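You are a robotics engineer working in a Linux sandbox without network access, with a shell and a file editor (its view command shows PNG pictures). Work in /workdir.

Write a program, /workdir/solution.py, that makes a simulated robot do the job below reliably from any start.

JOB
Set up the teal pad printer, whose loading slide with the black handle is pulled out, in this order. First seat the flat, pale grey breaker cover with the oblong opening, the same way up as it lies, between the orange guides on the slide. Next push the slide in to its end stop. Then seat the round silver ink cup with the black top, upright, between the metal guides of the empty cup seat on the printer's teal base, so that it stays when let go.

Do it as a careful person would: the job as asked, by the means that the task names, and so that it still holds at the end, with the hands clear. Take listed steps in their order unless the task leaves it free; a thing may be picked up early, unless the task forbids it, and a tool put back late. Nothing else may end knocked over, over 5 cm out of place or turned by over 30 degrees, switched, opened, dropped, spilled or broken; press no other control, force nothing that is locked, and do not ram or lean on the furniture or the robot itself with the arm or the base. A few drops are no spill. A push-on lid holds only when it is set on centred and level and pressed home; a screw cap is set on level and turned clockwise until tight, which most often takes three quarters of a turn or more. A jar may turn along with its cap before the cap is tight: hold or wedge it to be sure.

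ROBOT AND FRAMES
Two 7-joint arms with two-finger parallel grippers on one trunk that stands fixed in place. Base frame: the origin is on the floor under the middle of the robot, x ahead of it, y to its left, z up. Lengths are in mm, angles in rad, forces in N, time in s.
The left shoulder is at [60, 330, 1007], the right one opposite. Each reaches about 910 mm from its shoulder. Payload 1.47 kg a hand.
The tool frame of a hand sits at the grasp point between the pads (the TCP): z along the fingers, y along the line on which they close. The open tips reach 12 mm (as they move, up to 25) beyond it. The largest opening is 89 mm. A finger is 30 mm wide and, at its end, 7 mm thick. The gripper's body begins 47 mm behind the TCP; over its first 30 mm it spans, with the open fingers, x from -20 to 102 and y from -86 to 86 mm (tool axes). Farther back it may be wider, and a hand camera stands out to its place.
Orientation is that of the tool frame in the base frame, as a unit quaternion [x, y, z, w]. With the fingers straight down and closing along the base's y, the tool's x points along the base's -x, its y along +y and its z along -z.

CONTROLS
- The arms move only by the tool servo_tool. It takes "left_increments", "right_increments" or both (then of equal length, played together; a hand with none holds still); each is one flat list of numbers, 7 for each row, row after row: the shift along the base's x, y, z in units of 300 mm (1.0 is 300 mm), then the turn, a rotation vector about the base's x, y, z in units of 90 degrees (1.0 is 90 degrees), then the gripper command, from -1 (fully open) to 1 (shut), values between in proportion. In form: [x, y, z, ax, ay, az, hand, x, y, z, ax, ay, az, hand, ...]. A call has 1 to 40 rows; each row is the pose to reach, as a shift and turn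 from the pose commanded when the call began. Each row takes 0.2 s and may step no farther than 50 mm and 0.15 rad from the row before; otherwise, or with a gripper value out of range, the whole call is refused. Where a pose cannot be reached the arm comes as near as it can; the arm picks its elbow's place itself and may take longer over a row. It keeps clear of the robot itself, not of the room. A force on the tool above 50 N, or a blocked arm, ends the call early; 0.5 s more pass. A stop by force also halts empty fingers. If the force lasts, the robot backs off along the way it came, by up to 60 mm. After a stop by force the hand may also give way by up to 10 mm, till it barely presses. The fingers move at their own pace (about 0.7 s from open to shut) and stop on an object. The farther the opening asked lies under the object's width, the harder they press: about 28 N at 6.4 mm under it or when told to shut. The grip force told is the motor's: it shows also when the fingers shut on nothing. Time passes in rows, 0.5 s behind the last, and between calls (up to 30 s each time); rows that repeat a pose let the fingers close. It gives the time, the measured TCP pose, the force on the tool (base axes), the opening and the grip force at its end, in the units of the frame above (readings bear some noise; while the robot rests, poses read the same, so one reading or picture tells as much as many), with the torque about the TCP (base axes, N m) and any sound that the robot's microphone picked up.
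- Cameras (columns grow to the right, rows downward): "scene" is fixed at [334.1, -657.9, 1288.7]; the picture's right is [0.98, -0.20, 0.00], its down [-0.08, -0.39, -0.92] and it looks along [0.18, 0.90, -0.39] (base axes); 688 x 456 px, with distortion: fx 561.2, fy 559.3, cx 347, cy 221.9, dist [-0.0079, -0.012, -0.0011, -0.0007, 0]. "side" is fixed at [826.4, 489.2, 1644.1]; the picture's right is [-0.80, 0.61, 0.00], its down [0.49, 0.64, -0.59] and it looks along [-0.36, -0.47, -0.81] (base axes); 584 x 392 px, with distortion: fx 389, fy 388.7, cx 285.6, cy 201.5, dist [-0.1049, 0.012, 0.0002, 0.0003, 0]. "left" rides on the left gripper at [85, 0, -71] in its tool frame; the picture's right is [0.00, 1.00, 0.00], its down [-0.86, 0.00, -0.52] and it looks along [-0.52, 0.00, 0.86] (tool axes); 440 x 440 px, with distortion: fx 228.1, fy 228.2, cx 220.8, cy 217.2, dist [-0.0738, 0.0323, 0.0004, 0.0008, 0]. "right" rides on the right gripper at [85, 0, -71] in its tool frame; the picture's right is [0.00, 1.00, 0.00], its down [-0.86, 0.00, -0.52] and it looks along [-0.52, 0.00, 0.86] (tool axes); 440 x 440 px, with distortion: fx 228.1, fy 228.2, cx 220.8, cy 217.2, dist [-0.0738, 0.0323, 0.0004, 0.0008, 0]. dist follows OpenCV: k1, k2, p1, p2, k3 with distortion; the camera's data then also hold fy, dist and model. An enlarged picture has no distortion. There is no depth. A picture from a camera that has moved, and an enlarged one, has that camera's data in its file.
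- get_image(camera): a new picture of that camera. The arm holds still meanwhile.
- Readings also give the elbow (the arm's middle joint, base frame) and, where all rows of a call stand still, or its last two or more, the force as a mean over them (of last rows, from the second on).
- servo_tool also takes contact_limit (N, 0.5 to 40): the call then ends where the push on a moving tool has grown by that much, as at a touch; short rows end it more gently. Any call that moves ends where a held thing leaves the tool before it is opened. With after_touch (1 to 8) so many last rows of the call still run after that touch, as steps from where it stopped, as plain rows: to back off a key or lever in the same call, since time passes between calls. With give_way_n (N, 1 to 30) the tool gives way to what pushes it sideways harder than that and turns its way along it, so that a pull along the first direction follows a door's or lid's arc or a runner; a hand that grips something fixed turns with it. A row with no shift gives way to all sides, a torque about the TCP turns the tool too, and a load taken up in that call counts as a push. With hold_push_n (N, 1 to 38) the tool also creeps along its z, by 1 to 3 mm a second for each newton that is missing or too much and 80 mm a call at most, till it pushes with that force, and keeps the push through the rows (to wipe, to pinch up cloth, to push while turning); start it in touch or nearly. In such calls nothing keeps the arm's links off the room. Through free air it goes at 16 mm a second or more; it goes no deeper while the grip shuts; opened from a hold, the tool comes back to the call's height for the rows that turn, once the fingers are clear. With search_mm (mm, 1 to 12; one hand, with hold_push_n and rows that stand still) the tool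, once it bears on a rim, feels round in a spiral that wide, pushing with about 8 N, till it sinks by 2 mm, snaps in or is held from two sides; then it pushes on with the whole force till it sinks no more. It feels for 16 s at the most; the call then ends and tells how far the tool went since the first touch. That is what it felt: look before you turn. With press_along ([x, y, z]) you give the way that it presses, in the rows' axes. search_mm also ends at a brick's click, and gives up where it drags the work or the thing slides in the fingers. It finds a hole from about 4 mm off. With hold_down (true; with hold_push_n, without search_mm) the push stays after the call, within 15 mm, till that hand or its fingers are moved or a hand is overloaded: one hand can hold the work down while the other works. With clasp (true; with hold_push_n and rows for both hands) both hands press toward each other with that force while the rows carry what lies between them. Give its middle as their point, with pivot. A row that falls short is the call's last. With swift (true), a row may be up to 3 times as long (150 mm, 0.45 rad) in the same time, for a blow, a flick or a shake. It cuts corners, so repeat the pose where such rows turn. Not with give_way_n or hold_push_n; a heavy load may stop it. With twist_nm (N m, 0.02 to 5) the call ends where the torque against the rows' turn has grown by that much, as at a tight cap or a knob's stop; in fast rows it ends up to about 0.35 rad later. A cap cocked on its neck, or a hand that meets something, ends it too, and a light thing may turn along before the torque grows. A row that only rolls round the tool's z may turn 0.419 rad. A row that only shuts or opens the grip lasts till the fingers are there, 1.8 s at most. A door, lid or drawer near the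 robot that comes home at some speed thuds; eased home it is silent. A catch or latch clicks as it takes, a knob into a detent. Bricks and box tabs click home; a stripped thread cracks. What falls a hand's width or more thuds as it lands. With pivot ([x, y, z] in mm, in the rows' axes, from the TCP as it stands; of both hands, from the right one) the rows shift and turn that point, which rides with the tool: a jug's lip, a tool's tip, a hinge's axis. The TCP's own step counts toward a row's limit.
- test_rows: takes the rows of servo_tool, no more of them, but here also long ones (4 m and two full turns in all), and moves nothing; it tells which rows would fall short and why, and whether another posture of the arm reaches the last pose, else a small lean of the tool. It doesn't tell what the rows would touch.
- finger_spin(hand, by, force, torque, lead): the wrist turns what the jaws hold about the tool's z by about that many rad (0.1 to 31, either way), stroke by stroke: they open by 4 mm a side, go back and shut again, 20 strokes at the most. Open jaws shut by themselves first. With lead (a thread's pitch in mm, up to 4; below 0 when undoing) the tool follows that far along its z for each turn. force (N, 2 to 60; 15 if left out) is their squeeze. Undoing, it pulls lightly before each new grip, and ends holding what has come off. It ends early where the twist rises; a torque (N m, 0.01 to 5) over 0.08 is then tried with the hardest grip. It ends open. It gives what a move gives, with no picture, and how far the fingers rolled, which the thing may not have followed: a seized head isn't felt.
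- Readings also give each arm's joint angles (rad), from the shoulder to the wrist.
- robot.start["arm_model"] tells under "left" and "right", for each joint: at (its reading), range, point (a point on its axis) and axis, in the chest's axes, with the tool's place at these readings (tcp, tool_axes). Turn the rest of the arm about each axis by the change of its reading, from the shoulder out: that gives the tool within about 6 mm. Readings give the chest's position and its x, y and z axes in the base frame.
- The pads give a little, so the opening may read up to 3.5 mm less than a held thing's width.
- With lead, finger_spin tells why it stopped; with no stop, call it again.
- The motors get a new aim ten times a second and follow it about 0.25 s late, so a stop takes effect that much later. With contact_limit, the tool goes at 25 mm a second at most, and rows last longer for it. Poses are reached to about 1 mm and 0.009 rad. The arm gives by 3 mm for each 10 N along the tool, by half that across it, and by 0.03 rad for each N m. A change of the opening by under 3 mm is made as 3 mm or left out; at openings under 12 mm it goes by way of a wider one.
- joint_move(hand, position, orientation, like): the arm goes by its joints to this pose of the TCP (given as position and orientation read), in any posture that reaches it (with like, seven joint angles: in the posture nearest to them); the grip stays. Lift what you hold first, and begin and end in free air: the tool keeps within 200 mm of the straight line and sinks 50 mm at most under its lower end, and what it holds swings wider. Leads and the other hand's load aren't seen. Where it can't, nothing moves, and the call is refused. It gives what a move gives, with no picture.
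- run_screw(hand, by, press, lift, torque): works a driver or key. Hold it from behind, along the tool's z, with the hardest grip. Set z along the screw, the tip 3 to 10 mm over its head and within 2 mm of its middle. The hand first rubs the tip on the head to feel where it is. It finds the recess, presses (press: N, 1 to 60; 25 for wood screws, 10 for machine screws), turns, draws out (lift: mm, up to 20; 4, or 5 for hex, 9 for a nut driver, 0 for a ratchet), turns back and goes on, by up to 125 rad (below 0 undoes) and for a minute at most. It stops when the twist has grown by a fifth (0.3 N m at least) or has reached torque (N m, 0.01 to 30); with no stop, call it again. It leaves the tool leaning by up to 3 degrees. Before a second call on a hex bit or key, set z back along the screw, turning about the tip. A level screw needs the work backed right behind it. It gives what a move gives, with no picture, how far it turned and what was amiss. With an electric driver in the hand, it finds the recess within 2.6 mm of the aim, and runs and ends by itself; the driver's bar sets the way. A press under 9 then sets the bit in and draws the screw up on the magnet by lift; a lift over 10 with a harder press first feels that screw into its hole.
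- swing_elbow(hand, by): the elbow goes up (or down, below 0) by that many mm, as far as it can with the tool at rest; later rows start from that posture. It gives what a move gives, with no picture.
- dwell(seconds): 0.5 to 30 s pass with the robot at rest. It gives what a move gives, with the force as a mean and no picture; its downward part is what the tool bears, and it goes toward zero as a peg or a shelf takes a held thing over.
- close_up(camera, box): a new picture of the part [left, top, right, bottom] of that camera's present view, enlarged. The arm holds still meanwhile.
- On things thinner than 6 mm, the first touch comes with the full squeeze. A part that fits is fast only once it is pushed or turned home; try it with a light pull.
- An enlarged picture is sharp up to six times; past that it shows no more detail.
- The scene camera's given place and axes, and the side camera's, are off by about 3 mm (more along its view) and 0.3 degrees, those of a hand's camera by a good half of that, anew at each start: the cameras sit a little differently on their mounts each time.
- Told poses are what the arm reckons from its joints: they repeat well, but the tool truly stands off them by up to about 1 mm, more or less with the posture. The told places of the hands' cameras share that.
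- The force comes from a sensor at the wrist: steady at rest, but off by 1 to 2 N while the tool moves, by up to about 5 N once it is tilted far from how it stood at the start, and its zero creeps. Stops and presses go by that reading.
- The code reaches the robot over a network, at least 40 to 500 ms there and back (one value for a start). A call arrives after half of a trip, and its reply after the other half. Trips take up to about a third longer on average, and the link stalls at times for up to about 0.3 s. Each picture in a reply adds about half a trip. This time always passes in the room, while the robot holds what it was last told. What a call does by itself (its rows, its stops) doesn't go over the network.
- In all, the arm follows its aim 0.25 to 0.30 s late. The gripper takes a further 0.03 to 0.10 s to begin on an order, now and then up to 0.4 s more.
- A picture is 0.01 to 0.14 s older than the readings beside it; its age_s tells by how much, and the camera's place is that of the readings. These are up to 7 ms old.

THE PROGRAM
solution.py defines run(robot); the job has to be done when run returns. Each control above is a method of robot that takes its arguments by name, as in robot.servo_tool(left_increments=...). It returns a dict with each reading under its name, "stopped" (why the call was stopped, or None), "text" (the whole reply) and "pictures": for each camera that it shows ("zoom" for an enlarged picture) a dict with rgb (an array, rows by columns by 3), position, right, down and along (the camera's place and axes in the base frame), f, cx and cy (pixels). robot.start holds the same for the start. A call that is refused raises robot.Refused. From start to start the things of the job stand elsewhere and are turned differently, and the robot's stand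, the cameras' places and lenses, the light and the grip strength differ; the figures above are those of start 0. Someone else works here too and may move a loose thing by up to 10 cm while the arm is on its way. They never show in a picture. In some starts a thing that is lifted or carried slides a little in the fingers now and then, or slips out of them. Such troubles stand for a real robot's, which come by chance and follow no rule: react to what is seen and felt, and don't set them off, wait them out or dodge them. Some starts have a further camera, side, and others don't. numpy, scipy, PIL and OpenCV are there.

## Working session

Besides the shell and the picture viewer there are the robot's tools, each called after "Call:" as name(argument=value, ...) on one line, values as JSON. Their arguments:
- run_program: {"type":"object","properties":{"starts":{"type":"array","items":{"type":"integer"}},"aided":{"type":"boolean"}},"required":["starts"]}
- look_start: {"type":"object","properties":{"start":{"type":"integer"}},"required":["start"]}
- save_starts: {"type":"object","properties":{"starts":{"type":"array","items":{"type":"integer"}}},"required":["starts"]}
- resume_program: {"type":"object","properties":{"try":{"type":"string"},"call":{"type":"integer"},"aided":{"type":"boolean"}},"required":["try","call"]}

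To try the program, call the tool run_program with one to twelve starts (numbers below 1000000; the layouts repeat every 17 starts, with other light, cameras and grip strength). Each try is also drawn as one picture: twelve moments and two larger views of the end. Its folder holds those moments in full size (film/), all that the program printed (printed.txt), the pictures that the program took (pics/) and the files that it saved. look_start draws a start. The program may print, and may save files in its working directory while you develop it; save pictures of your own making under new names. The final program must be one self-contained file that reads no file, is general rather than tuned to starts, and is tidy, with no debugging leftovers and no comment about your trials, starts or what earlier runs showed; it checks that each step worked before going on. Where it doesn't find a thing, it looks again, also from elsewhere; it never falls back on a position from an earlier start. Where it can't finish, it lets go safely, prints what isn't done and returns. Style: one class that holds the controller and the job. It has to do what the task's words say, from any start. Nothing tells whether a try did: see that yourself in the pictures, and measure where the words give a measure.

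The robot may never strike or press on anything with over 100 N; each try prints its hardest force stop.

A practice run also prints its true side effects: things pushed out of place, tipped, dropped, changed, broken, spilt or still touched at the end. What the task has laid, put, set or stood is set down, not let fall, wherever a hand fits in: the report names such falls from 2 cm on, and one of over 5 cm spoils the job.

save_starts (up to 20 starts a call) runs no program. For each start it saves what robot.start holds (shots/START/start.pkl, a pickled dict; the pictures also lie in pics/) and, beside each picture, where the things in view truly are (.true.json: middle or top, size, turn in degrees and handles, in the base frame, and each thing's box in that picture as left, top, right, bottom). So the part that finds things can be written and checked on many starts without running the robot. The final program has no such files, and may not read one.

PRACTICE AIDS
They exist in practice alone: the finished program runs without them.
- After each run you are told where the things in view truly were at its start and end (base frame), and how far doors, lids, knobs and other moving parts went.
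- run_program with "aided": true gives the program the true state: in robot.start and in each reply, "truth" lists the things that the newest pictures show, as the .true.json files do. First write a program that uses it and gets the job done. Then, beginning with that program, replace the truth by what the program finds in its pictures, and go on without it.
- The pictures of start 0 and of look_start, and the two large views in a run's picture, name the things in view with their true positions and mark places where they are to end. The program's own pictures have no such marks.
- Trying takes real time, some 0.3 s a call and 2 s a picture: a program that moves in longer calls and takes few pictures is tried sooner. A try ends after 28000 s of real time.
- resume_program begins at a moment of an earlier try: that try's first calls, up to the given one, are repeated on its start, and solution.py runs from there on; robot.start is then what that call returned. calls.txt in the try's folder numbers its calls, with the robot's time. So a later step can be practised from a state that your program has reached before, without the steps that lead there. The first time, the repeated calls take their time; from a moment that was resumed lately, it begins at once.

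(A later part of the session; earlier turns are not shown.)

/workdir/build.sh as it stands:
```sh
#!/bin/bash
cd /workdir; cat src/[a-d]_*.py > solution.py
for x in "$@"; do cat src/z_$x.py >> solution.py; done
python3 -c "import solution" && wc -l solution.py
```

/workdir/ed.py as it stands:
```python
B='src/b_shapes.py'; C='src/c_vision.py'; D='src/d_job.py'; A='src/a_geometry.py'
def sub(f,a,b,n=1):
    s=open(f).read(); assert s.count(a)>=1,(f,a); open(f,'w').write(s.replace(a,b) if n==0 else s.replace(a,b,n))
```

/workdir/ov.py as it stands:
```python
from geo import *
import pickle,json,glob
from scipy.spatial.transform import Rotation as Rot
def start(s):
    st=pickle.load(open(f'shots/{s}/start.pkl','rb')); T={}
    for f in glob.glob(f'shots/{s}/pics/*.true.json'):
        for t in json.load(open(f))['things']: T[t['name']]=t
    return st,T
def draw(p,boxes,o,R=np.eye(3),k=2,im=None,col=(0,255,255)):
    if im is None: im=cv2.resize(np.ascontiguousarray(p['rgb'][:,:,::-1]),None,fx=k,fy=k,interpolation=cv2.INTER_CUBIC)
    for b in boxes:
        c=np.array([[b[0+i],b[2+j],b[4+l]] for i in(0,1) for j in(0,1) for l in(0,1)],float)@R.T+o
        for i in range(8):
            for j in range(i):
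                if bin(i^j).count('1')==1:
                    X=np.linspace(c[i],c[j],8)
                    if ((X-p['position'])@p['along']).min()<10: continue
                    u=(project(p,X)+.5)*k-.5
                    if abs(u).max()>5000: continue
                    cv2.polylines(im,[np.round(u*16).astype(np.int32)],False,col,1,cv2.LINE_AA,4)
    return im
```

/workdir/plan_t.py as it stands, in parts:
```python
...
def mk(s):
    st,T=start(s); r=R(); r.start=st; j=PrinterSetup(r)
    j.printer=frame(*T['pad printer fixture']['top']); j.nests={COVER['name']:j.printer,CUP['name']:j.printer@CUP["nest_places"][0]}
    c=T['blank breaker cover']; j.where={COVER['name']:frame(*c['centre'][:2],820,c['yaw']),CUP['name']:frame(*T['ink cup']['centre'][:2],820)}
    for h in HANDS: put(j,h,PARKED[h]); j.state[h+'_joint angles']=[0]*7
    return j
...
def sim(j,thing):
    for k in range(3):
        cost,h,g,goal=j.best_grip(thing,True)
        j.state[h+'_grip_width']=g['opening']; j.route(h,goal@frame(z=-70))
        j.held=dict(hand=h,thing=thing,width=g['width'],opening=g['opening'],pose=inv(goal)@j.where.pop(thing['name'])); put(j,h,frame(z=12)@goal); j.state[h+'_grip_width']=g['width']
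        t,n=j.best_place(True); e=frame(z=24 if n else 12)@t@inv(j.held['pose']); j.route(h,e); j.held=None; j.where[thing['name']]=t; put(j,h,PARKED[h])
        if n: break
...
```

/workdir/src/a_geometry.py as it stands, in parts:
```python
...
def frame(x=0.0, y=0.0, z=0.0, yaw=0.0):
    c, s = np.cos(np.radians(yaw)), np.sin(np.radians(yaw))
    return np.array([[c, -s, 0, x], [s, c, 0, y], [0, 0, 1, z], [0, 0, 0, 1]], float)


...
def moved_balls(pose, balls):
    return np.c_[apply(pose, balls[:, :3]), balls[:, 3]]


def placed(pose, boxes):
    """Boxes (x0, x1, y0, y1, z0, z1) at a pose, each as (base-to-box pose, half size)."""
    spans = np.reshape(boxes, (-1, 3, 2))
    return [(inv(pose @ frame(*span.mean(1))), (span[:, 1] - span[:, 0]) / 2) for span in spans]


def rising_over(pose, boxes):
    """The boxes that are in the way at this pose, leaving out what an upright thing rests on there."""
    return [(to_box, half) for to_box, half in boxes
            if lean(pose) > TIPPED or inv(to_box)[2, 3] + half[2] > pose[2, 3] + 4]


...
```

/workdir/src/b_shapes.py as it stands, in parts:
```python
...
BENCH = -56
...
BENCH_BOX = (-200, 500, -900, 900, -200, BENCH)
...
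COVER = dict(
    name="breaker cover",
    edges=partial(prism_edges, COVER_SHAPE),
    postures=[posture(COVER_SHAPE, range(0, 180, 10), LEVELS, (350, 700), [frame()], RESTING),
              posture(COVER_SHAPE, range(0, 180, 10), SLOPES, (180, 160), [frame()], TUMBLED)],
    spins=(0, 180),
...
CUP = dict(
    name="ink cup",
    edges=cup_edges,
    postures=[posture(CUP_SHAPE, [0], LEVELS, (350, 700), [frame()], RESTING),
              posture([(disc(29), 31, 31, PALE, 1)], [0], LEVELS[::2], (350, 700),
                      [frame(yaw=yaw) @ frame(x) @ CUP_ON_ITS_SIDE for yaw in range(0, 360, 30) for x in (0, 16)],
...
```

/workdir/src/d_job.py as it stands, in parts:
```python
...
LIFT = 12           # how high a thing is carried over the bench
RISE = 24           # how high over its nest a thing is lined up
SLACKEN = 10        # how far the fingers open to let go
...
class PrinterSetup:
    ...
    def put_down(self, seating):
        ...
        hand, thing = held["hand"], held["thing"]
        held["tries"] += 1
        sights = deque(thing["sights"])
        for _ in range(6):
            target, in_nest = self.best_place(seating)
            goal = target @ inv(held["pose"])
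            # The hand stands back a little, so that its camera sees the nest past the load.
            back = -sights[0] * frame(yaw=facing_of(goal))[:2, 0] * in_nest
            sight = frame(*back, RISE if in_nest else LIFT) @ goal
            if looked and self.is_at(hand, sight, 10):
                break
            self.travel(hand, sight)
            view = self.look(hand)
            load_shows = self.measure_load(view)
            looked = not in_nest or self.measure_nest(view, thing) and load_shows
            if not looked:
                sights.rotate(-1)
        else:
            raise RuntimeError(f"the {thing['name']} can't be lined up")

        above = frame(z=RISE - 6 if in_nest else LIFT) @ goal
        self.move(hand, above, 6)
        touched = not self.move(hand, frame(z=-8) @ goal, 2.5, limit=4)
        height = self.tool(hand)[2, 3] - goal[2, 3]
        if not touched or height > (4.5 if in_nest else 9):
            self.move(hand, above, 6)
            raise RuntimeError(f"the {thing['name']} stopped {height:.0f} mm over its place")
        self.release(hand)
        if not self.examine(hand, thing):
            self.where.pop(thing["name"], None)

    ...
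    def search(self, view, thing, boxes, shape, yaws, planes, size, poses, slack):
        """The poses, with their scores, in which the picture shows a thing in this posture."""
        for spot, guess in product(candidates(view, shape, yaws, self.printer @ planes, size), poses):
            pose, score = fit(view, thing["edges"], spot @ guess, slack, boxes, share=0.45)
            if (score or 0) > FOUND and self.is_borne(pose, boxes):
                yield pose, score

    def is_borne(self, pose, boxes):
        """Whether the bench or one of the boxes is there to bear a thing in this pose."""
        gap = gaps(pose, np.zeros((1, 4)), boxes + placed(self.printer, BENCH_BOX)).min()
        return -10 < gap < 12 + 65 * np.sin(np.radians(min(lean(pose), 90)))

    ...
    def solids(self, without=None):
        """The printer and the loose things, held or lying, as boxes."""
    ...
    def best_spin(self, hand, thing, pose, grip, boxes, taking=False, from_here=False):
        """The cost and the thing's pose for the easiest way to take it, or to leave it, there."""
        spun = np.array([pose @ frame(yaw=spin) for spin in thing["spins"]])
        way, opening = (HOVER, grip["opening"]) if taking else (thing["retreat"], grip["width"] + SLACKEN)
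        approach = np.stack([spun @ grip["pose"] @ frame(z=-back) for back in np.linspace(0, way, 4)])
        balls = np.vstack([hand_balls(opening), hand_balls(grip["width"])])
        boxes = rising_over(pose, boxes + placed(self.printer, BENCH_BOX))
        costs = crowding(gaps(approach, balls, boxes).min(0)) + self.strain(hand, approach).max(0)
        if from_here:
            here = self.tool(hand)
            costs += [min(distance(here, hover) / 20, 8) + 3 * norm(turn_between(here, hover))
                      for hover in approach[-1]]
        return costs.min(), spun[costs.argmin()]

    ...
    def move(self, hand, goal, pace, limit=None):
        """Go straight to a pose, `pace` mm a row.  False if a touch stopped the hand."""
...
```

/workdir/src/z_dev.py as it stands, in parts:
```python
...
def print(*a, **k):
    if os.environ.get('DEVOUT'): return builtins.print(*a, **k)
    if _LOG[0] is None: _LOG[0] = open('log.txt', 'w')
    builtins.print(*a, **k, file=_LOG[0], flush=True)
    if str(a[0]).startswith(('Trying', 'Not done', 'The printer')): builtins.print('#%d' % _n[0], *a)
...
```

View /workdir/runs/028_start64/film.png

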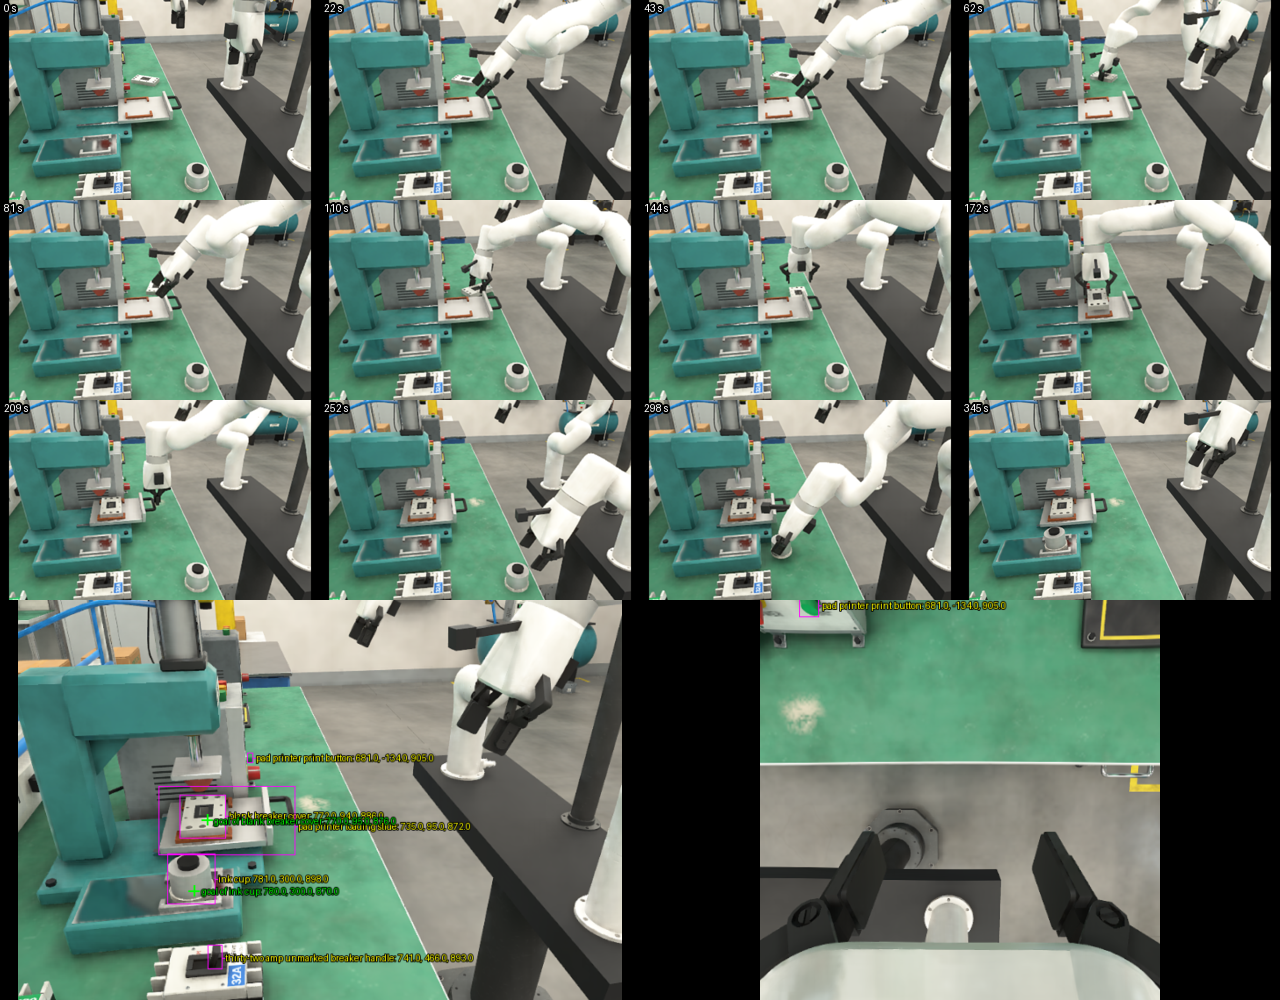

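```bash
cd /workdir && cat > disc.py <<'EOF'
import glob,re,numpy as np
seen={}
for f in sorted(glob.glob('runs/*/log.txt')):
    s=int(f.split('start')[1].split('/')[0]); pz=None; cam=None; prev=''
    for l in open(f):
        m=re.search(r'look \d+ (\w+)',l)
        if m: cam=m[1]
        m=re.match(r'nest True \(\s*(\S+)\s+(\S+)\s+(\S+)',l)
        if m and pz is None: pz=float(m[3])
        m=re.search(r"'breaker cover', '\(\s*(\S+)\s+(\S+)\s+(\S+)",l)
        if m and pz and cam=='right' and float(m[3])<840 and s not in seen and 'lean' not in l:
            seen[s]=(pz-876,float(m[3])-820)
a=np.array(list(seen.values())); d=a[:,1]-a[:,0]
print(len(a),'left mean/sd',a[:,0].mean().round(1),a[:,0].std().round(1),'right',a[:,1].mean().round(1),a[:,1].std().round(1),'diff',d.mean().round(1),d.std().round(1))
print(np.sort(d).round(1).tolist())
EOF
python3 disc.py; cat plan_t.py
```

```text
49 left mean/sd -0.8 2.1 right 1.1 2.2 diff 1.9 3.2
[-5.9, -4.3, -4.3, -3.2, -2.8, -2.5, -2.3, -2.1, -1.5, -1.1, -0.9, -0.7, -0.5, -0.3, 0.3, 0.6, 0.7, 0.9, 1.1, 1.3, 1.4, 2.0, 2.0, 2.4, 2.5, 2.7, 3.4, 3.5, 3.5, 3.6, 3.7, 3.7, 3.9, 3.9, 4.0, 4.1, 4.1, 4.2, 4.2, 4.3, 4.3, 4.4, 4.6, 4.9, 5.6, 5.8, 6.7, 7.9, 8.5]
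import sys,time,importlib,os
os.environ["DEVOUT"]="1"
from ov import start
import solution as S
from solution import *
class R:
    Refused=KeyError
def mk(s):
    st,T=start(s); r=R(); r.start=st; j=PrinterSetup(r)
    j.printer=frame(*T['pad printer fixture']['top']); j.nests={COVER['name']:j.printer,CUP['name']:j.printer@CUP["nest_places"][0]}
    c=T['blank breaker cover']; j.where={COVER['name']:frame(*c['centre'][:2],820,c['yaw']),CUP['name']:frame(*T['ink cup']['centre'][:2],820)}
    for h in HANDS: put(j,h,PARKED[h]); j.state[h+'_joint angles']=[0]*7
    return j
def put(j,h,p): j.state[h+'_position']=p[:3,3]; j.state[h+'_orientation']=Rotation.from_matrix(p[:3,:3]).as_quat()
def sim(j,thing):
    for k in range(3):
        cost,h,g,goal=j.best_grip(thing,True)
        j.state[h+'_grip_width']=g['opening']; j.route(h,goal@frame(z=-70))
        j.held=dict(hand=h,thing=thing,width=g['width'],opening=g['opening'],pose=inv(goal)@j.where.pop(thing['name'])); put(j,h,frame(z=12)@goal); j.state[h+'_grip_width']=g['width']
        t,n=j.best_place(True); e=frame(z=24 if n else 12)@t@inv(j.held['pose']); j.route(h,e); j.held=None; j.where[thing['name']]=t; put(j,h,PARKED[h])
        if n: break
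if __name__=='__main__':
  for s in map(int,sys.argv[1:]):
    print('-----',s); j=mk(s); sim(j,COVER)
    j.nests[COVER['name']]=j.where[COVER['name']]=j.printer@frame(130); sim(j,CUP)
```

```bash
cd /workdir && cp -r src src_v2 && python3 - <<'EOF'
from ed import *
sub(D,'''        boxes = rising_over(pose, boxes + placed(self.printer, BENCH_BOX))
        costs =''','''        # The cameras disagree a little on heights, but the bench can't be higher than what lies on it.
        _, _, heights, radii = moved_balls(inv(self.printer) @ pose, thing["balls"]).T
        bench = self.printer @ frame(z=min((heights - radii).min() - BENCH, 0))
        boxes = rising_over(pose, boxes + placed(bench, BENCH_BOX))
        costs =''')
sub(D,'''        return -10 < gap < 12 + 65''','''        return -14 < gap < 15 + 65''')
sub(D,'''            sight = frame(*back, RISE if in_nest else LIFT) @ goal''','''            sight = frame(*back, RISE) @ goal''')
sub(D,'''        above = frame(z=RISE - 6 if in_nest else LIFT) @ goal''','''        above = frame(z=RISE - 6) @ goal''')
sub(D,'''        touched = not self.move(hand, frame(z=-8) @ goal, 2.5, limit=4)''','''        touched = not self.move(hand, frame(z=-16) @ goal, 2.5, limit=4)''')
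sub(D,'''height > (4.5 if in_nest else 9)''','''height > (4.5 if in_nest else 12)''')
sub(D,'''RISE = 24           # how high over its nest a thing is lined up''','''RISE = 24           # how high over its place a thing is lined up''')
EOF
./build.sh dev && cat > t14.py <<'EOF'
from plan_t import *
for s,dz in ((13,0),(13,11),(13,-11),(3,11),(3,-11),(7,11)):
    print('-----',s,dz); j=mk(s); j.leans={COVER['name']:0,CUP['name']:0}
    j.where[COVER['name']]=frame(z=-dz)@j.where[COVER['name']]
    print(j.is_borne(j.where[COVER['name']],j.solids(COVER)))
    sim(j,COVER)
EOF
python3 t14.py 2>&1 | sed 's/  */ /g' | cut -c1-210
```

```text
1167 solution.py
----- 13 0
True
grip 61 right ( -0.0 -4.6 24.4 | f 90.0 t 15.0) ( 569.1 -276.7 844.4 | f -31.0 t 15.0) 1.1s
route right [('( 553.6 -267.3 912.0 | f -31.0 t 15.0)', 58)] 0.1s
place ( 640.0 94.0 876.0 | 0.0) True 0.3s
route right [('( 521.1 -106.7 856.4 | f 90.0 t 15.0)', 22), ('( 521.1 -106.7 940.4 | f 90.0 t 15.0)', 22), ('( 592.0 89.4 940.4 | f 90.0 t 15.0)', 16), ('( 640.0 89.4 924.4 | f 90.0 t 15.0)', 15)] 2.0s
----- 13 11
True
grip 61 right ( -0.0 -4.6 24.4 | f 90.0 t 15.0) ( 569.1 -276.7 833.4 | f -31.0 t 15.0) 1.1s
route right [('( 553.6 -267.3 901.0 | f -31.0 t 15.0)', 58)] 0.1s
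place ( 640.0 94.0 876.0 | 0.0) True 0.3s
route right [('( 521.1 -106.7 924.4 | f 90.0 t 15.0)', 11), ('( 521.1 -106.7 940.4 | f 90.0 t 15.0)', 44), ('( 592.0 89.4 940.4 | f 90.0 t 15.0)', 16), ('( 640.0 89.4 924.4 | f 90.0 t 15.0)', 15)] 2.4s
----- 13 -11
True
grip 61 right ( -0.0 -4.6 24.4 | f 90.0 t 15.0) ( 569.1 -276.7 855.4 | f -31.0 t 15.0) 1.1s
route right [('( 553.6 -267.3 923.0 | f -31.0 t 15.0)', 58)] 0.1s
place ( 640.0 94.0 876.0 | 0.0) True 0.3s
route right [('( 521.1 -106.7 867.4 | f 90.0 t 15.0)', 33), ('( 521.1 -106.7 940.4 | f 90.0 t 15.0)', 33), ('( 592.0 89.4 940.4 | f 90.0 t 15.0)', 16), ('( 640.0 89.4 924.4 | f 90.0 t 15.0)', 15)] 1.8s
----- 3 11
True
grip 100 right ( -0.0 -38.6 24.4 | f 90.0 t 15.0) ( 510.3 -113.4 833.4 | f 32.0 t 15.0) 1.0s
route right [('( 494.9 -123.0 901.0 | f 32.0 t 15.0)', 47)] 0.1s
place ( 530.0 -146.0 820.0 | 180.0) False 0.3s
route right [('( 510.3 -183.4 872.4 | f 32.0 t 15.0)', 11), ('( 530.0 -184.6 856.4 | f 90.0 t 15.0)', 22)] 0.6s
grip 53 right ( -0.0 -4.6 24.4 | f 90.0 t 15.0) ( 530.0 -150.6 844.4 | f 90.0 t 15.0) 1.1s
route right [('( 530.0 -168.7 912.0 | f 90.0 t 15.0)', 58)] 0.1s
place ( 640.0 44.0 876.0 | 180.0) True 0.3s
route right [('( 530.0 -150.6 924.4 | f 90.0 t 15.0)', 22), ('( 530.0 -80.6 974.4 | f 90.0 t 15.0)', 25), ('( 640.0 39.4 924.4 | f 90.0 t 15.0)', 15)] 3.3s
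----- 3 -11
True
grip 97 right ( -0.0 -34.0 21.1 | f 90.0 t 0.0) ( 514.2 -111.0 852.1 | f 32.0 t 0.0) 1.0s
route right [('( 514.2 -111.0 922.1 | f 32.0 t 0.0)', 29)] 0.1s
place ( 530.0 -146.0 820.0 | 180.0) False 0.3s
route right [('( 514.2 -111.0 853.1 | f 32.0 t 0.0)', 1), ('( 514.2 -181.0 853.1 | f 32.0 t 0.0)', 12), ('( 530.0 -180.0 853.1 | f 90.0 t 0.0)', 22)] 0.6s
grip 53 right ( -0.0 -4.6 24.4 | f 90.0 t 15.0) ( 530.0 -150.6 844.4 | f 90.0 t 15.0) 1.1s
route right [('( 530.0 -168.7 912.0 | f 90.0 t 15.0)', 58)] 0.1s
place ( 640.0 44.0 876.0 | 180.0) True 0.3s
route right [('( 530.0 -150.6 924.4 | f 90.0 t 15.0)', 22), ('( 530.0 -80.6 974.4 | f 90.0 t 15.0)', 25), ('( 640.0 39.4 924.4 | f 90.0 t 15.0)', 15)] 3.2s
----- 7 11
True
grip 49 right ( -0.0 -4.6 24.4 | f 90.0 t 15.0) ( 543.3 -179.7 833.4 | f 36.0 t 15.0) 1.2s
route right [('( 528.7 -190.3 901.0 | f 36.0 t 15.0)', 47)] 0.1s
place ( 640.0 -6.0 876.0 | 180.0) True 0.3s
route right [('( 543.3 -179.7 940.4 | f 36.0 t 15.0)', 11), ('( 592.0 -10.6 940.4 | f 90.0 t 15.0)', 17), ('( 640.0 -10.6 924.4 | f 90.0 t 15.0)', 15)] 1.7s
```

```bash
cd /workdir && ./build.sh && awk 'length>120' solution.py | wc -l && grep -nE "open\(|pickle|truth|DROP|_restore|development" solution.py; tail -4 solution.py; md5sum solution.py
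```

```text
1110 solution.py
0


def run(robot):
    PrinterSetup(robot).run()
3e18fcd1d6aea4d38476ff2277518f99  solution.py
```

Call:
run_program(starts=[68,69,70,71,72,73,74,75,76,77])

```text
start 68: the program ran to its end; ended at 174 s after 68 calls; force stops 0; side effects: none; picture: runs/029_start68/film.png
truly, at the start (base frame, mm): blank breaker cover middle [588.0, -148.0, 830.0], turned 98.0 degrees; pad printer fixture top [640.0, 45.0, 876.0], turned -90.0 degrees; pad printer loading slide middle [605.0, 45.0, 872.0], slid to 130.0 (shut 0.0, open 130.0); ink cup middle [519.0, 311.0, 848.0], turned 168.0 degrees; ink cup seat top [780.0, 250.0, 870.0], turned -90.0 degrees; pad printer power switch middle [675.0, -96.0, 905.0], turned to 0.0 degrees (shut 0.0, open 90.0); pad printer print button middle [681.0, -184.0, 905.0], slid to -0.0 (shut 0.0, open 2.0); pad printer printing pad middle [770.0, 80.0, 1000.0], slid to -0.0 (shut 0.0, open 70.0)
truly, at the end (base frame, mm): blank breaker cover middle [773.0, 44.0, 886.0], turned -180.0 degrees; pad printer fixture top [770.0, 45.0, 876.0], turned -90.0 degrees; pad printer loading slide middle [735.0, 45.0, 872.0], slid to -0.0 (shut 0.0, open 130.0); ink cup middle [780.0, 251.0, 898.0], turned 168.0 degrees; ink cup seat top [780.0, 250.0, 870.0], turned -90.0 degrees; lens cloth middle [554.0, 548.0, 821.0], its own corners [[476.0, 611.0, 824.0], [491.0, 474.0, 821.0], [628.0, 486.0, 824.0], [613.0, 623.0, 821.0]], 100% lying open; pad printer print button middle [681.0, -184.0, 905.0], slid to -0.0 (shut 0.0, open 2.0)
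truly, parts that move: pad printer loading slide slides from 0 (shut) to 130 (open) mm: 130 at the start, -0 to 130 on the way, -0 at the end; pad printer power switch turns from 0 (shut) to 90 (open) degrees: 0 at the start, 0 to 0 on the way, 0 at the end; pad printer print button slides from 0 (shut) to 2 (open) mm: -0 at the start, -0 to -0 on the way, -0 at the end; pad printer printing pad slides from 0 (shut) to 70 (open) mm: -0 at the start, -0 to -0 on the way, -0 at the end; thirty-two amp unmarked breaker handle turns from -18 (shut) to 18 (open) degrees: -18 at the start, -18 to -18 on the way, -18 at the end
The printer is set up.

start 69: the program ran to its end; ended at 266 s after 105 calls; force stops 0; side effects: none; picture: runs/029_start69/film.png
truly, at the start (base frame, mm): blank breaker cover middle [636.0, -225.0, 830.0], turned -17.0 degrees; pad printer fixture top [690.0, 94.0, 876.0], turned -90.0 degrees; pad printer loading slide middle [655.0, 94.0, 872.0], slid to 130.0 (shut 0.0, open 130.0); ink cup middle [574.0, 378.0, 848.0], turned 154.0 degrees; ink cup seat top [830.0, 300.0, 870.0], turned -90.0 degrees
truly, at the end (base frame, mm): blank breaker cover middle [820.0, 93.0, 886.0], turned 0.0 degrees; pad printer fixture top [820.0, 94.0, 876.0], turned -90.0 degrees; pad printer loading slide middle [785.0, 94.0, 872.0], slid to -0.0 (shut 0.0, open 130.0); ink cup middle [831.0, 300.0, 898.0], turned 154.0 degrees; ink cup seat top [830.0, 300.0, 870.0], turned -90.0 degrees; lens cloth middle [604.0, 598.0, 821.0], its own corners [[526.0, 661.0, 824.0], [541.0, 524.0, 821.0], [678.0, 536.0, 824.0], [663.0, 673.0, 821.0]], 100% lying open
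truly, parts that move: pad printer loading slide slides from 0 (shut) to 130 (open) mm: 130 at the start, -0 to 130 on the way, -0 at the end; pad printer power switch turns from 0 (shut) to 90 (open) degrees: 0 at the start, 0 to 0 on the way, 0 at the end; pad printer print button slides from 0 (shut) to 2 (open) mm: -0 at the start, -0 to -0 on the way, -0 at the end; pad printer printing pad slides from 0 (shut) to 70 (open) mm: -0 at the start, -0 to -0 on the way, -0 at the end; thirty-two amp unmarked breaker handle turns from -18 (shut) to 18 (open) degrees: -18 at the start, -18 to -18 on the way, -18 at the end; hundred twenty-five amp unmarked breaker handle turns from -18 (shut) to 18 (open) degrees: -18 at the start, -18 to -18 on the way, -18 at the end; sixty-three amp breaker handle turns from -18 (shut) to 18 (open) degrees: -18 at the start, -18 to -18 on the way, -18 at the end
Trying to seat the breaker cover: the breaker cover slipped out of the fingers
The printer is set up.

start 70: the program ran to its end; ended at 183 s after 71 calls; force stops 0; side effects: none; picture: runs/029_start70/film.png
truly, at the start (base frame, mm): blank breaker cover middle [574.0, -308.0, 830.0], turned 14.0 degrees; pad printer fixture top [640.0, -6.0, 876.0], turned -90.0 degrees; pad printer loading slide middle [605.0, -6.0, 872.0], slid to 130.0 (shut 0.0, open 130.0); ink cup middle [483.0, -82.0, 848.0], turned -92.0 degrees; ink cup seat top [780.0, 200.0, 870.0], turned -90.0 degrees; pad printer power switch middle [675.0, -146.0, 905.0], turned to 0.0 degrees (shut 0.0, open 90.0); pad printer print button middle [681.0, -234.0, 905.0], slid to -0.0 (shut 0.0, open 2.0); pad printer printing pad middle [770.0, 30.0, 1000.0], slid to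 -0.0 (shut 0.0, open 70.0)
truly, at the end (base frame, mm): blank breaker cover middle [770.0, -5.0, 886.0], turned 178.0 degrees; pad printer fixture top [770.0, -6.0, 876.0], turned -90.0 degrees; pad printer loading slide middle [735.0, -6.0, 872.0], slid to -0.0 (shut 0.0, open 130.0); ink cup middle [780.0, 200.0, 898.0], turned -93.0 degrees; ink cup seat top [780.0, 200.0, 870.0], turned -90.0 degrees; lens cloth middle [554.0, 498.0, 821.0], its own corners [[476.0, 561.0, 824.0], [491.0, 424.0, 821.0], [628.0, 436.0, 824.0], [613.0, 573.0, 821.0]], 100% lying open; pad printer print button middle [681.0, -234.0, 905.0], slid to -0.0 (shut 0.0, open 2.0); pad printer power switch middle [675.0, -146.0, 905.0], turned to 0.0 degrees (shut 0.0, open 90.0); thirty-two amp unmarked breaker handle middle [741.0, 313.0, 893.0], turned to -18.0 degrees (shut -18.0, open 18.0)
truly, parts that move: pad printer loading slide slides from 0 (shut) to 130 (open) mm: 130 at the start, -0 to 130 on the way, -0 at the end; pad printer power switch turns from 0 (shut) to 90 (open) degrees: 0 at the start, 0 to 0 on the way, 0 at the end; pad printer print button slides from 0 (shut) to 2 (open) mm: -0 at the start, -0 to -0 on the way, -0 at the end; pad printer printing pad slides from 0 (shut) to 70 (open) mm: -0 at the start, -0 to -0 on the way, -0 at the end; thirty-two amp unmarked breaker handle turns from -18 (shut) to 18 (open) degrees: -18 at the start, -18 to -18 on the way, -18 at the end; sixty-three amp breaker handle turns from -18 (shut) to 18 (open) degrees: -18 at the start, -18 to -18 on the way, -18 at the end
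Trying to seat the breaker cover: a finger touched something on its way round the breaker cover
The printer is set up.

start 71: the program ran to its end; ended at 177 s after 76 calls; force stops 0; side effects: none; picture: runs/029_start71/film.png
truly, at the start (base frame, mm): blank breaker cover middle [543.0, -93.0, 830.0], turned 122.0 degrees; pad printer fixture top [640.0, 44.0, 876.0], turned -90.0 degrees; pad printer loading slide middle [605.0, 44.0, 872.0], slid to 130.0 (shut 0.0, open 130.0); ink cup middle [493.0, 371.0, 848.0], turned 4.0 degrees; ink cup seat top [780.0, 250.0, 870.0], turned -90.0 degrees; pad printer power switch middle [675.0, -96.0, 905.0], turned to 0.0 degrees (shut 0.0, open 90.0); pad printer print button middle [681.0, -184.0, 905.0], slid to -0.0 (shut 0.0, open 2.0)
truly, at the end (base frame, mm): blank breaker cover middle [772.0, 44.0, 886.0], turned -180.0 degrees; pad printer fixture top [770.0, 44.0, 876.0], turned -90.0 degrees; pad printer loading slide middle [735.0, 44.0, 872.0], slid to -0.0 (shut 0.0, open 130.0); ink cup middle [781.0, 250.0, 898.0], turned 3.0 degrees; ink cup seat top [780.0, 250.0, 870.0], turned -90.0 degrees; lens cloth middle [554.0, 548.0, 821.0], its own corners [[476.0, 611.0, 824.0], [491.0, 474.0, 821.0], [628.0, 486.0, 824.0], [613.0, 623.0, 821.0]], 100% lying open; pad printer print button middle [681.0, -184.0, 905.0], slid to -0.0 (shut 0.0, open 2.0); thirty-two amp unmarked breaker handle middle [741.0, 368.0, 893.0], turned to -18.0 degrees (shut -18.0, open 18.0); hundred twenty-five amp unmarked breaker handle middle [741.0, 478.0, 893.0], turned to -18.0 degrees (shut -18.0, open 18.0)
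truly, parts that move: pad printer loading slide slides from 0 (shut) to 130 (open) mm: 130 at the start, -0 to 130 on the way, -0 at the end; pad printer power switch turns from 0 (shut) to 90 (open) degrees: 0 at the start, 0 to 0 on the way, 0 at the end; pad printer print button slides from 0 (shut) to 2 (open) mm: -0 at the start, -0 to -0 on the way, -0 at the end; pad printer printing pad slides from 0 (shut) to 70 (open) mm: -0 at the start, -0 to -0 on the way, -0 at the end; thirty-two amp unmarked breaker handle turns from -18 (shut) to 18 (open) degrees: -18 at the start, -18 to -18 on the way, -18 at the end; hundred twenty-five amp unmarked breaker handle turns from -18 (shut) to 18 (open) degrees: -18 at the start, -18 to -18 on the way, -18 at the end
The printer is set up.

start 72: the program ran to its end; ended at 165 s after 71 calls; force stops 0; side effects: none; picture: runs/029_start72/film.png
truly, at the start (base frame, mm): blank breaker cover middle [618.0, -102.0, 830.0], turned -41.0 degrees; pad printer fixture top [690.0, 94.0, 876.0], turned -90.0 degrees; pad printer loading slide middle [655.0, 94.0, 872.0], slid to 130.0 (shut 0.0, open 130.0); ink cup middle [539.0, 353.0, 848.0], turned -5.0 degrees; ink cup seat top [830.0, 300.0, 870.0], turned -90.0 degrees
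truly, at the end (base frame, mm): blank breaker cover middle [822.0, 94.0, 886.0], turned 1.0 degrees; pad printer fixture top [820.0, 94.0, 876.0], turned -90.0 degrees; pad printer loading slide middle [785.0, 94.0, 872.0], slid to -0.0 (shut 0.0, open 130.0); ink cup middle [831.0, 301.0, 898.0], turned -5.0 degrees; ink cup seat top [830.0, 300.0, 870.0], turned -90.0 degrees; lens cloth middle [604.0, 598.0, 821.0], its own corners [[526.0, 661.0, 824.0], [541.0, 524.0, 821.0], [678.0, 536.0, 824.0], [663.0, 673.0, 821.0]], 100% lying open
truly, parts that move: pad printer loading slide slides from 0 (shut) to 130 (open) mm: 130 at the start, -0 to 130 on the way, -0 at the end; pad printer power switch turns from 0 (shut) to 90 (open) degrees: 0 at the start, 0 to 0 on the way, 0 at the end; pad printer print button slides from 0 (shut) to 2 (open) mm: -0 at the start, -0 to -0 on the way, -0 at the end; pad printer printing pad slides from 0 (shut) to 70 (open) mm: -0 at the start, -0 to -0 on the way, -0 at the end; thirty-two amp unmarked breaker handle turns from -18 (shut) to 18 (open) degrees: -18 at the start, -18 to -18 on the way, -18 at the end; hundred twenty-five amp unmarked breaker handle turns from -18 (shut) to 18 (open) degrees: -18 at the start, -18 to -18 on the way, -18 at the end; sixty-three amp breaker handle turns from -18 (shut) to 18 (open) degrees: -18 at the start, -18 to -18 on the way, -18 at the end
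Trying to push the slide in: the left hand met something on its way
The printer is set up.

start 73: the program ran to its end; ended at 174 s after 70 calls; force stops 0; side effects: none; picture: runs/029_start73/film.png
truly, at the start (base frame, mm): blank breaker cover middle [541.0, -315.0, 830.0], turned -177.0 degrees; pad printer fixture top [640.0, 44.0, 876.0], turned -90.0 degrees; pad printer loading slide middle [605.0, 44.0, 872.0], slid to 130.0 (shut 0.0, open 130.0); ink cup middle [508.0, 177.0, 848.0], turned -29.0 degrees; ink cup seat top [780.0, 250.0, 870.0], turned -90.0 degrees; pad printer power switch middle [675.0, -96.0, 905.0], turned to 0.0 degrees (shut 0.0, open 90.0); pad printer print button middle [681.0, -184.0, 905.0], slid to -0.0 (shut 0.0, open 2.0)
truly, at the end (base frame, mm): blank breaker cover middle [771.0, 45.0, 886.0], turned 0.0 degrees; pad printer loading slide middle [735.0, 44.0, 872.0], slid to -0.0 (shut 0.0, open 130.0); ink cup middle [780.0, 250.0, 898.0], turned -8.0 degrees; ink cup seat top [780.0, 250.0, 870.0], turned -90.0 degrees; lens cloth middle [554.0, 548.0, 821.0], its own corners [[476.0, 611.0, 824.0], [491.0, 474.0, 821.0], [628.0, 486.0, 824.0], [613.0, 623.0, 821.0]], 100% lying open; pad printer print button middle [681.0, -184.0, 905.0], slid to -0.0 (shut 0.0, open 2.0)
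truly, parts that move: pad printer loading slide slides from 0 (shut) to 130 (open) mm: 130 at the start, -0 to 130 on the way, -0 at the end; pad printer power switch turns from 0 (shut) to 90 (open) degrees: 0 at the start, 0 to 0 on the way, 0 at the end; pad printer print button slides from 0 (shut) to 2 (open) mm: -0 at the start, -0 to -0 on the way, -0 at the end; pad printer printing pad slides from 0 (shut) to 70 (open) mm: -0 at the start, -0 to -0 on the way, -0 at the end; thirty-two amp unmarked breaker handle turns from -18 (shut) to 18 (open) degrees: -18 at the start, -18 to -18 on the way, -18 at the end; hundred twenty-five amp unmarked breaker handle turns from -18 (shut) to 18 (open) degrees: -18 at the start, -18 to -18 on the way, -18 at the end; sixty-three amp breaker handle turns from -18 (shut) to 18 (open) degrees: -18 at the start, -18 to -18 on the way, -18 at the end
Trying to seat the ink cup: the ink cup slipped out of the fingers
The printer is set up.

start 74: the program ran to its end; ended at 176 s after 67 calls; force stops 0; side effects: none; picture: runs/029_start74/film.png
truly, at the start (base frame, mm): blank breaker cover middle [549.0, -189.0, 830.0], turned 71.0 degrees; pad printer fixture top [640.0, 45.0, 876.0], turned -90.0 degrees; pad printer loading slide middle [605.0, 45.0, 872.0], slid to 130.0 (shut 0.0, open 130.0); ink cup middle [552.0, 392.0, 848.0], turned 103.0 degrees; ink cup seat top [780.0, 250.0, 870.0], turned -90.0 degrees; pad printer power switch middle [675.0, -96.0, 905.0], turned to 0.0 degrees (shut 0.0, open 90.0); pad printer print button middle [681.0, -184.0, 905.0], slid to -0.0 (shut 0.0, open 2.0); pad printer printing pad middle [770.0, 80.0, 1000.0], slid to -0.0 (shut 0.0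, open 70.0)
truly, at the end (base frame, mm): blank breaker cover middle [772.0, 45.0, 886.0], turned 0.0 degrees; pad printer fixture top [770.0, 45.0, 876.0], turned -90.0 degrees; pad printer loading slide middle [735.0, 45.0, 872.0], slid to -0.0 (shut 0.0, open 130.0); ink cup middle [781.0, 250.0, 898.0], turned 102.0 degrees; ink cup seat top [780.0, 250.0, 870.0], turned -90.0 degrees; lens cloth middle [554.0, 548.0, 821.0], its own corners [[476.0, 611.0, 824.0], [491.0, 474.0, 821.0], [628.0, 486.0, 824.0], [613.0, 623.0, 821.0]], 100% lying open; pad printer print button middle [681.0, -184.0, 905.0], slid to -0.0 (shut 0.0, open 2.0); thirty-two amp unmarked breaker handle middle [741.0, 387.0, 893.0], turned to -18.0 degrees (shut -18.0, open 18.0)
truly, parts that move: pad printer loading slide slides from 0 (shut) to 130 (open) mm: 130 at the start, -0 to 130 on the way, -0 at the end; pad printer power switch turns from 0 (shut) to 90 (open) degrees: 0 at the start, 0 to 0 on the way, 0 at the end; pad printer print button slides from 0 (shut) to 2 (open) mm: -0 at the start, -0 to -0 on the way, -0 at the end; pad printer printing pad slides from 0 (shut) to 70 (open) mm: -0 at the start, -0 to -0 on the way, -0 at the end; thirty-two amp unmarked breaker handle turns from -18 (shut) to 18 (open) degrees: -18 at the start, -18 to -18 on the way, -18 at the end; hundred twenty-five amp unmarked breaker handle turns from -18 (shut) to 18 (open) degrees: -18 at the start, -18 to -18 on the way, -18 at the end; sixty-three amp breaker handle turns from -18 (shut) to 18 (open) degrees: -18 at the start, -18 to -18 on the way, -18 at the end
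Trying to seat the breaker cover: a finger touched something on its way round the breaker cover
The printer is set up.

start 75: the program ran to its end; ended at 532 s after 188 calls; force stops 0; side effects: none; picture: runs/029_start75/film.png
truly, at the start (base frame, mm): blank breaker cover middle [547.0, -177.0, 830.0], turned 126.0 degrees; pad printer fixture top [640.0, -5.0, 876.0], turned -90.0 degrees; pad printer loading slide middle [605.0, -5.0, 872.0], slid to 130.0 (shut 0.0, open 130.0); ink cup middle [486.0, 224.0, 848.0], turned -66.0 degrees; ink cup seat top [780.0, 200.0, 870.0], turned -90.0 degrees; thirty-two amp unmarked breaker handle middle [741.0, 309.0, 893.0], turned to -18.0 degrees (shut -18.0, open 18.0); pad printer power switch middle [675.0, -146.0, 905.0], turned to 0.0 degrees (shut 0.0, open 90.0); lens cloth middle [554.0, 498.0, 821.0], its own corners [[476.0, 561.0, 824.0], [491.0, 424.0, 821.0], [628.0, 436.0, 824.0], [613.0, 573.0, 821.0]], 100% lying open; pad printer print button middle [681.0, -234.0, 905.0], slid to -0.0 (shut 0.0, open 2.0); pad printer printing pad middle [770.0, 30.0, 1000.0], slid to -0.0 (shut 0.0, open 70.0); unmarked circuit breaker middle [750.0, 309.0, 852.0], turned -92.0 degrees; hundred twenty-five amp unmarked breaker handle middle [741.0, 419.0, 893.0], turned to -18.0 degrees (shut -18.0, open 18.0)
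truly, at the end (base frame, mm): blank breaker cover middle [769.0, -6.0, 886.0], turned -178.0 degrees; pad printer loading slide middle [735.0, -5.0, 872.0], slid to -0.0 (shut 0.0, open 130.0); ink cup middle [782.0, 200.0, 898.0], turned 65.0 degrees; ink cup seat top [780.0, 200.0, 870.0], turned -90.0 degrees; lens cloth middle [554.0, 498.0, 821.0], its own corners [[476.0, 561.0, 824.0], [491.0, 424.0, 821.0], [628.0, 436.0, 824.0], [613.0, 573.0, 821.0]], 100% lying open; pad printer print button middle [681.0, -234.0, 905.0], slid to -0.0 (shut 0.0, open 2.0); pad printer power switch middle [675.0, -146.0, 905.0], turned to 0.0 degrees (shut 0.0, open 90.0); thirty-two amp unmarked breaker handle middle [741.0, 309.0, 893.0], turned to -18.0 degrees (shut -18.0, open 18.0); hundred twenty-five amp unmarked breaker handle middle [741.0, 419.0, 893.0], turned to -18.0 degrees (shut -18.0, open 18.0)
truly, parts that move: pad printer loading slide slides from 0 (shut) to 130 (open) mm: 130 at the start, -0 to 130 on the way, -0 at the end; thirty-two amp unmarked breaker handle turns from -18 (shut) to 18 (open) degrees: -18 at the start, -18 to -18 on the way, -18 at the end; pad printer power switch turns from 0 (shut) to 90 (open) degrees: 0 at the start, 0 to 0 on the way, 0 at the end; pad printer print button slides from 0 (shut) to 2 (open) mm: -0 at the start, -0 to -0 on the way, -0 at the end; pad printer printing pad slides from 0 (shut) to 70 (open) mm: -0 at the start, -0 to -0 on the way, -0 at the end; hundred twenty-five amp unmarked breaker handle turns from -18 (shut) to 18 (open) degrees: -18 at the start, -18 to -18 on the way, -18 at the end; sixty-three amp breaker handle turns from -18 (shut) to 18 (open) degrees: -18 at the start, -18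 to -18 on the way, -18 at the end
Trying to seat the breaker cover: the breaker cover is not between the fingers
Trying to seat the ink cup: the ink cup can't be lined up
Trying to seat the ink cup: the ink cup can't be lined up
Trying to seat the ink cup: the ink cup slipped out of the fingers
Trying to seat the ink cup: the left arm fell short
Trying to seat the ink cup: the left arm fell short
Trying to seat the ink cup: the left arm fell short
Trying to seat the ink cup: the left arm fell short
The printer is set up.

start 76: the program ran to its end; ended at 133 s after 54 calls; force stops 0; side effects: none; picture: runs/029_start76/film.png
truly, at the start (base frame, mm): blank breaker cover middle [562.0, -128.0, 830.0], turned -3.0 degrees; pad printer fixture top [640.0, -5.0, 876.0], turned -90.0 degrees; pad printer loading slide middle [605.0, -5.0, 872.0], slid to 130.0 (shut 0.0, open 130.0); ink cup middle [575.0, 229.0, 848.0], turned -112.0 degrees; ink cup seat top [780.0, 200.0, 870.0], turned -90.0 degrees; pad printer power switch middle [675.0, -146.0, 905.0], turned to 0.0 degrees (shut 0.0, open 90.0); pad printer print button middle [681.0, -234.0, 905.0], slid to -0.0 (shut 0.0, open 2.0); pad printer printing pad middle [770.0, 30.0, 1000.0], slid to -0.0 (shut 0.0, open 70.0)
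truly, at the end (base frame, mm): blank breaker cover middle [770.0, -5.0, 886.0], turned 0.0 degrees; pad printer loading slide middle [735.0, -5.0, 872.0], slid to -0.0 (shut 0.0, open 130.0); ink cup middle [781.0, 200.0, 898.0], turned -112.0 degrees; ink cup seat top [780.0, 200.0, 870.0], turned -90.0 degrees; lens cloth middle [554.0, 498.0, 821.0], its own corners [[476.0, 561.0, 824.0], [491.0, 424.0, 821.0], [628.0, 436.0, 824.0], [613.0, 573.0, 821.0]], 100% lying open; pad printer print button middle [681.0, -234.0, 905.0], slid to -0.0 (shut 0.0, open 2.0); pad printer power switch middle [675.0, -146.0, 905.0], turned to 0.0 degrees (shut 0.0, open 90.0); thirty-two amp unmarked breaker handle middle [741.0, 357.0, 893.0], turned to -18.0 degrees (shut -18.0, open 18.0); hundred twenty-five amp unmarked breaker handle middle [741.0, 467.0, 893.0], turned to -18.0 degrees (shut -18.0, open 18.0)
truly, parts that move: pad printer loading slide slides from 0 (shut) to 130 (open) mm: 130 at the start, -0 to 130 on the way, -0 at the end; pad printer power switch turns from 0 (shut) to 90 (open) degrees: 0 at the start, 0 to 0 on the way, 0 at the end; pad printer print button slides from 0 (shut) to 2 (open) mm: -0 at the start, -0 to -0 on the way, -0 at the end; pad printer printing pad slides from 0 (shut) to 70 (open) mm: -0 at the start, -0 to -0 on the way, -0 at the end; thirty-two amp unmarked breaker handle turns from -18 (shut) to 18 (open) degrees: -18 at the start, -18 to -18 on the way, -18 at the end; hundred twenty-five amp unmarked breaker handle turns from -18 (shut) to 18 (open) degrees: -18 at the start, -18 to -18 on the way, -18 at the end; sixty-three amp breaker handle turns from -18 (shut) to 18 (open) degrees: -18 at the start, -18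 to -18 on the way, -18 at the end
The printer is set up.

start 77: the program ran to its end; ended at 148 s after 60 calls; force stops 0; side effects: none; picture: runs/029_start77/film.png
truly, at the start (base frame, mm): blank breaker cover middle [587.0, -229.0, 830.0], turned 153.0 degrees; pad printer fixture top [640.0, 44.0, 876.0], turned -90.0 degrees; pad printer loading slide middle [605.0, 44.0, 872.0], slid to 130.0 (shut 0.0, open 130.0); ink cup middle [490.0, 369.0, 848.0], turned -145.0 degrees; ink cup seat top [780.0, 250.0, 870.0], turned -90.0 degrees; pad printer power switch middle [675.0, -96.0, 905.0], turned to 0.0 degrees (shut 0.0, open 90.0); pad printer print button middle [681.0, -184.0, 905.0], slid to -0.0 (shut 0.0, open 2.0)
truly, at the end (base frame, mm): blank breaker cover middle [770.0, 45.0, 886.0], turned 179.0 degrees; pad printer fixture top [770.0, 44.0, 876.0], turned -90.0 degrees; pad printer loading slide middle [735.0, 44.0, 872.0], slid to -0.0 (shut 0.0, open 130.0); ink cup middle [781.0, 250.0, 898.0], turned -145.0 degrees; ink cup seat top [780.0, 250.0, 870.0], turned -90.0 degrees; lens cloth middle [554.0, 548.0, 821.0], its own corners [[476.0, 611.0, 824.0], [491.0, 474.0, 821.0], [628.0, 486.0, 824.0], [613.0, 623.0, 821.0]], 100% lying open; pad printer print button middle [681.0, -184.0, 905.0], slid to -0.0 (shut 0.0, open 2.0); thirty-two amp unmarked breaker handle middle [741.0, 393.0, 893.0], turned to -18.0 degrees (shut -18.0, open 18.0)
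truly, parts that move: pad printer loading slide slides from 0 (shut) to 130 (open) mm: 130 at the start, -0 to 130 on the way, -0 at the end; pad printer power switch turns from 0 (shut) to 90 (open) degrees: 0 at the start, 0 to 0 on the way, 0 at the end; pad printer print button slides from 0 (shut) to 2 (open) mm: -0 at the start, -0 to -0 on the way, -0 at the end; pad printer printing pad slides from 0 (shut) to 70 (open) mm: -0 at the start, -0 to -0 on the way, -0 at the end; thirty-two amp unmarked breaker handle turns from -18 (shut) to 18 (open) degrees: -18 at the start, -18 to -18 on the way, -18 at the end; hundred twenty-five amp unmarked breaker handle turns from -18 (shut) to 18 (open) degrees: -18 at the start, -18 to -18 on the way, -18 at the end; laser marker mark button slides from 0 (shut) to 2 (open) mm: -0 at the start, -0 to -0 on the way, -0 at the end; sixty-three amp breaker handle turns from -18 (shut) to 18 (open) degrees: -18 at the start, -18 to -18 on the way, -18 at the end
The printer is set up.
```

```bash
cd /workdir && cp solution.py good_029.py && ./build.sh dev
```

```text
1167 solution.py
```

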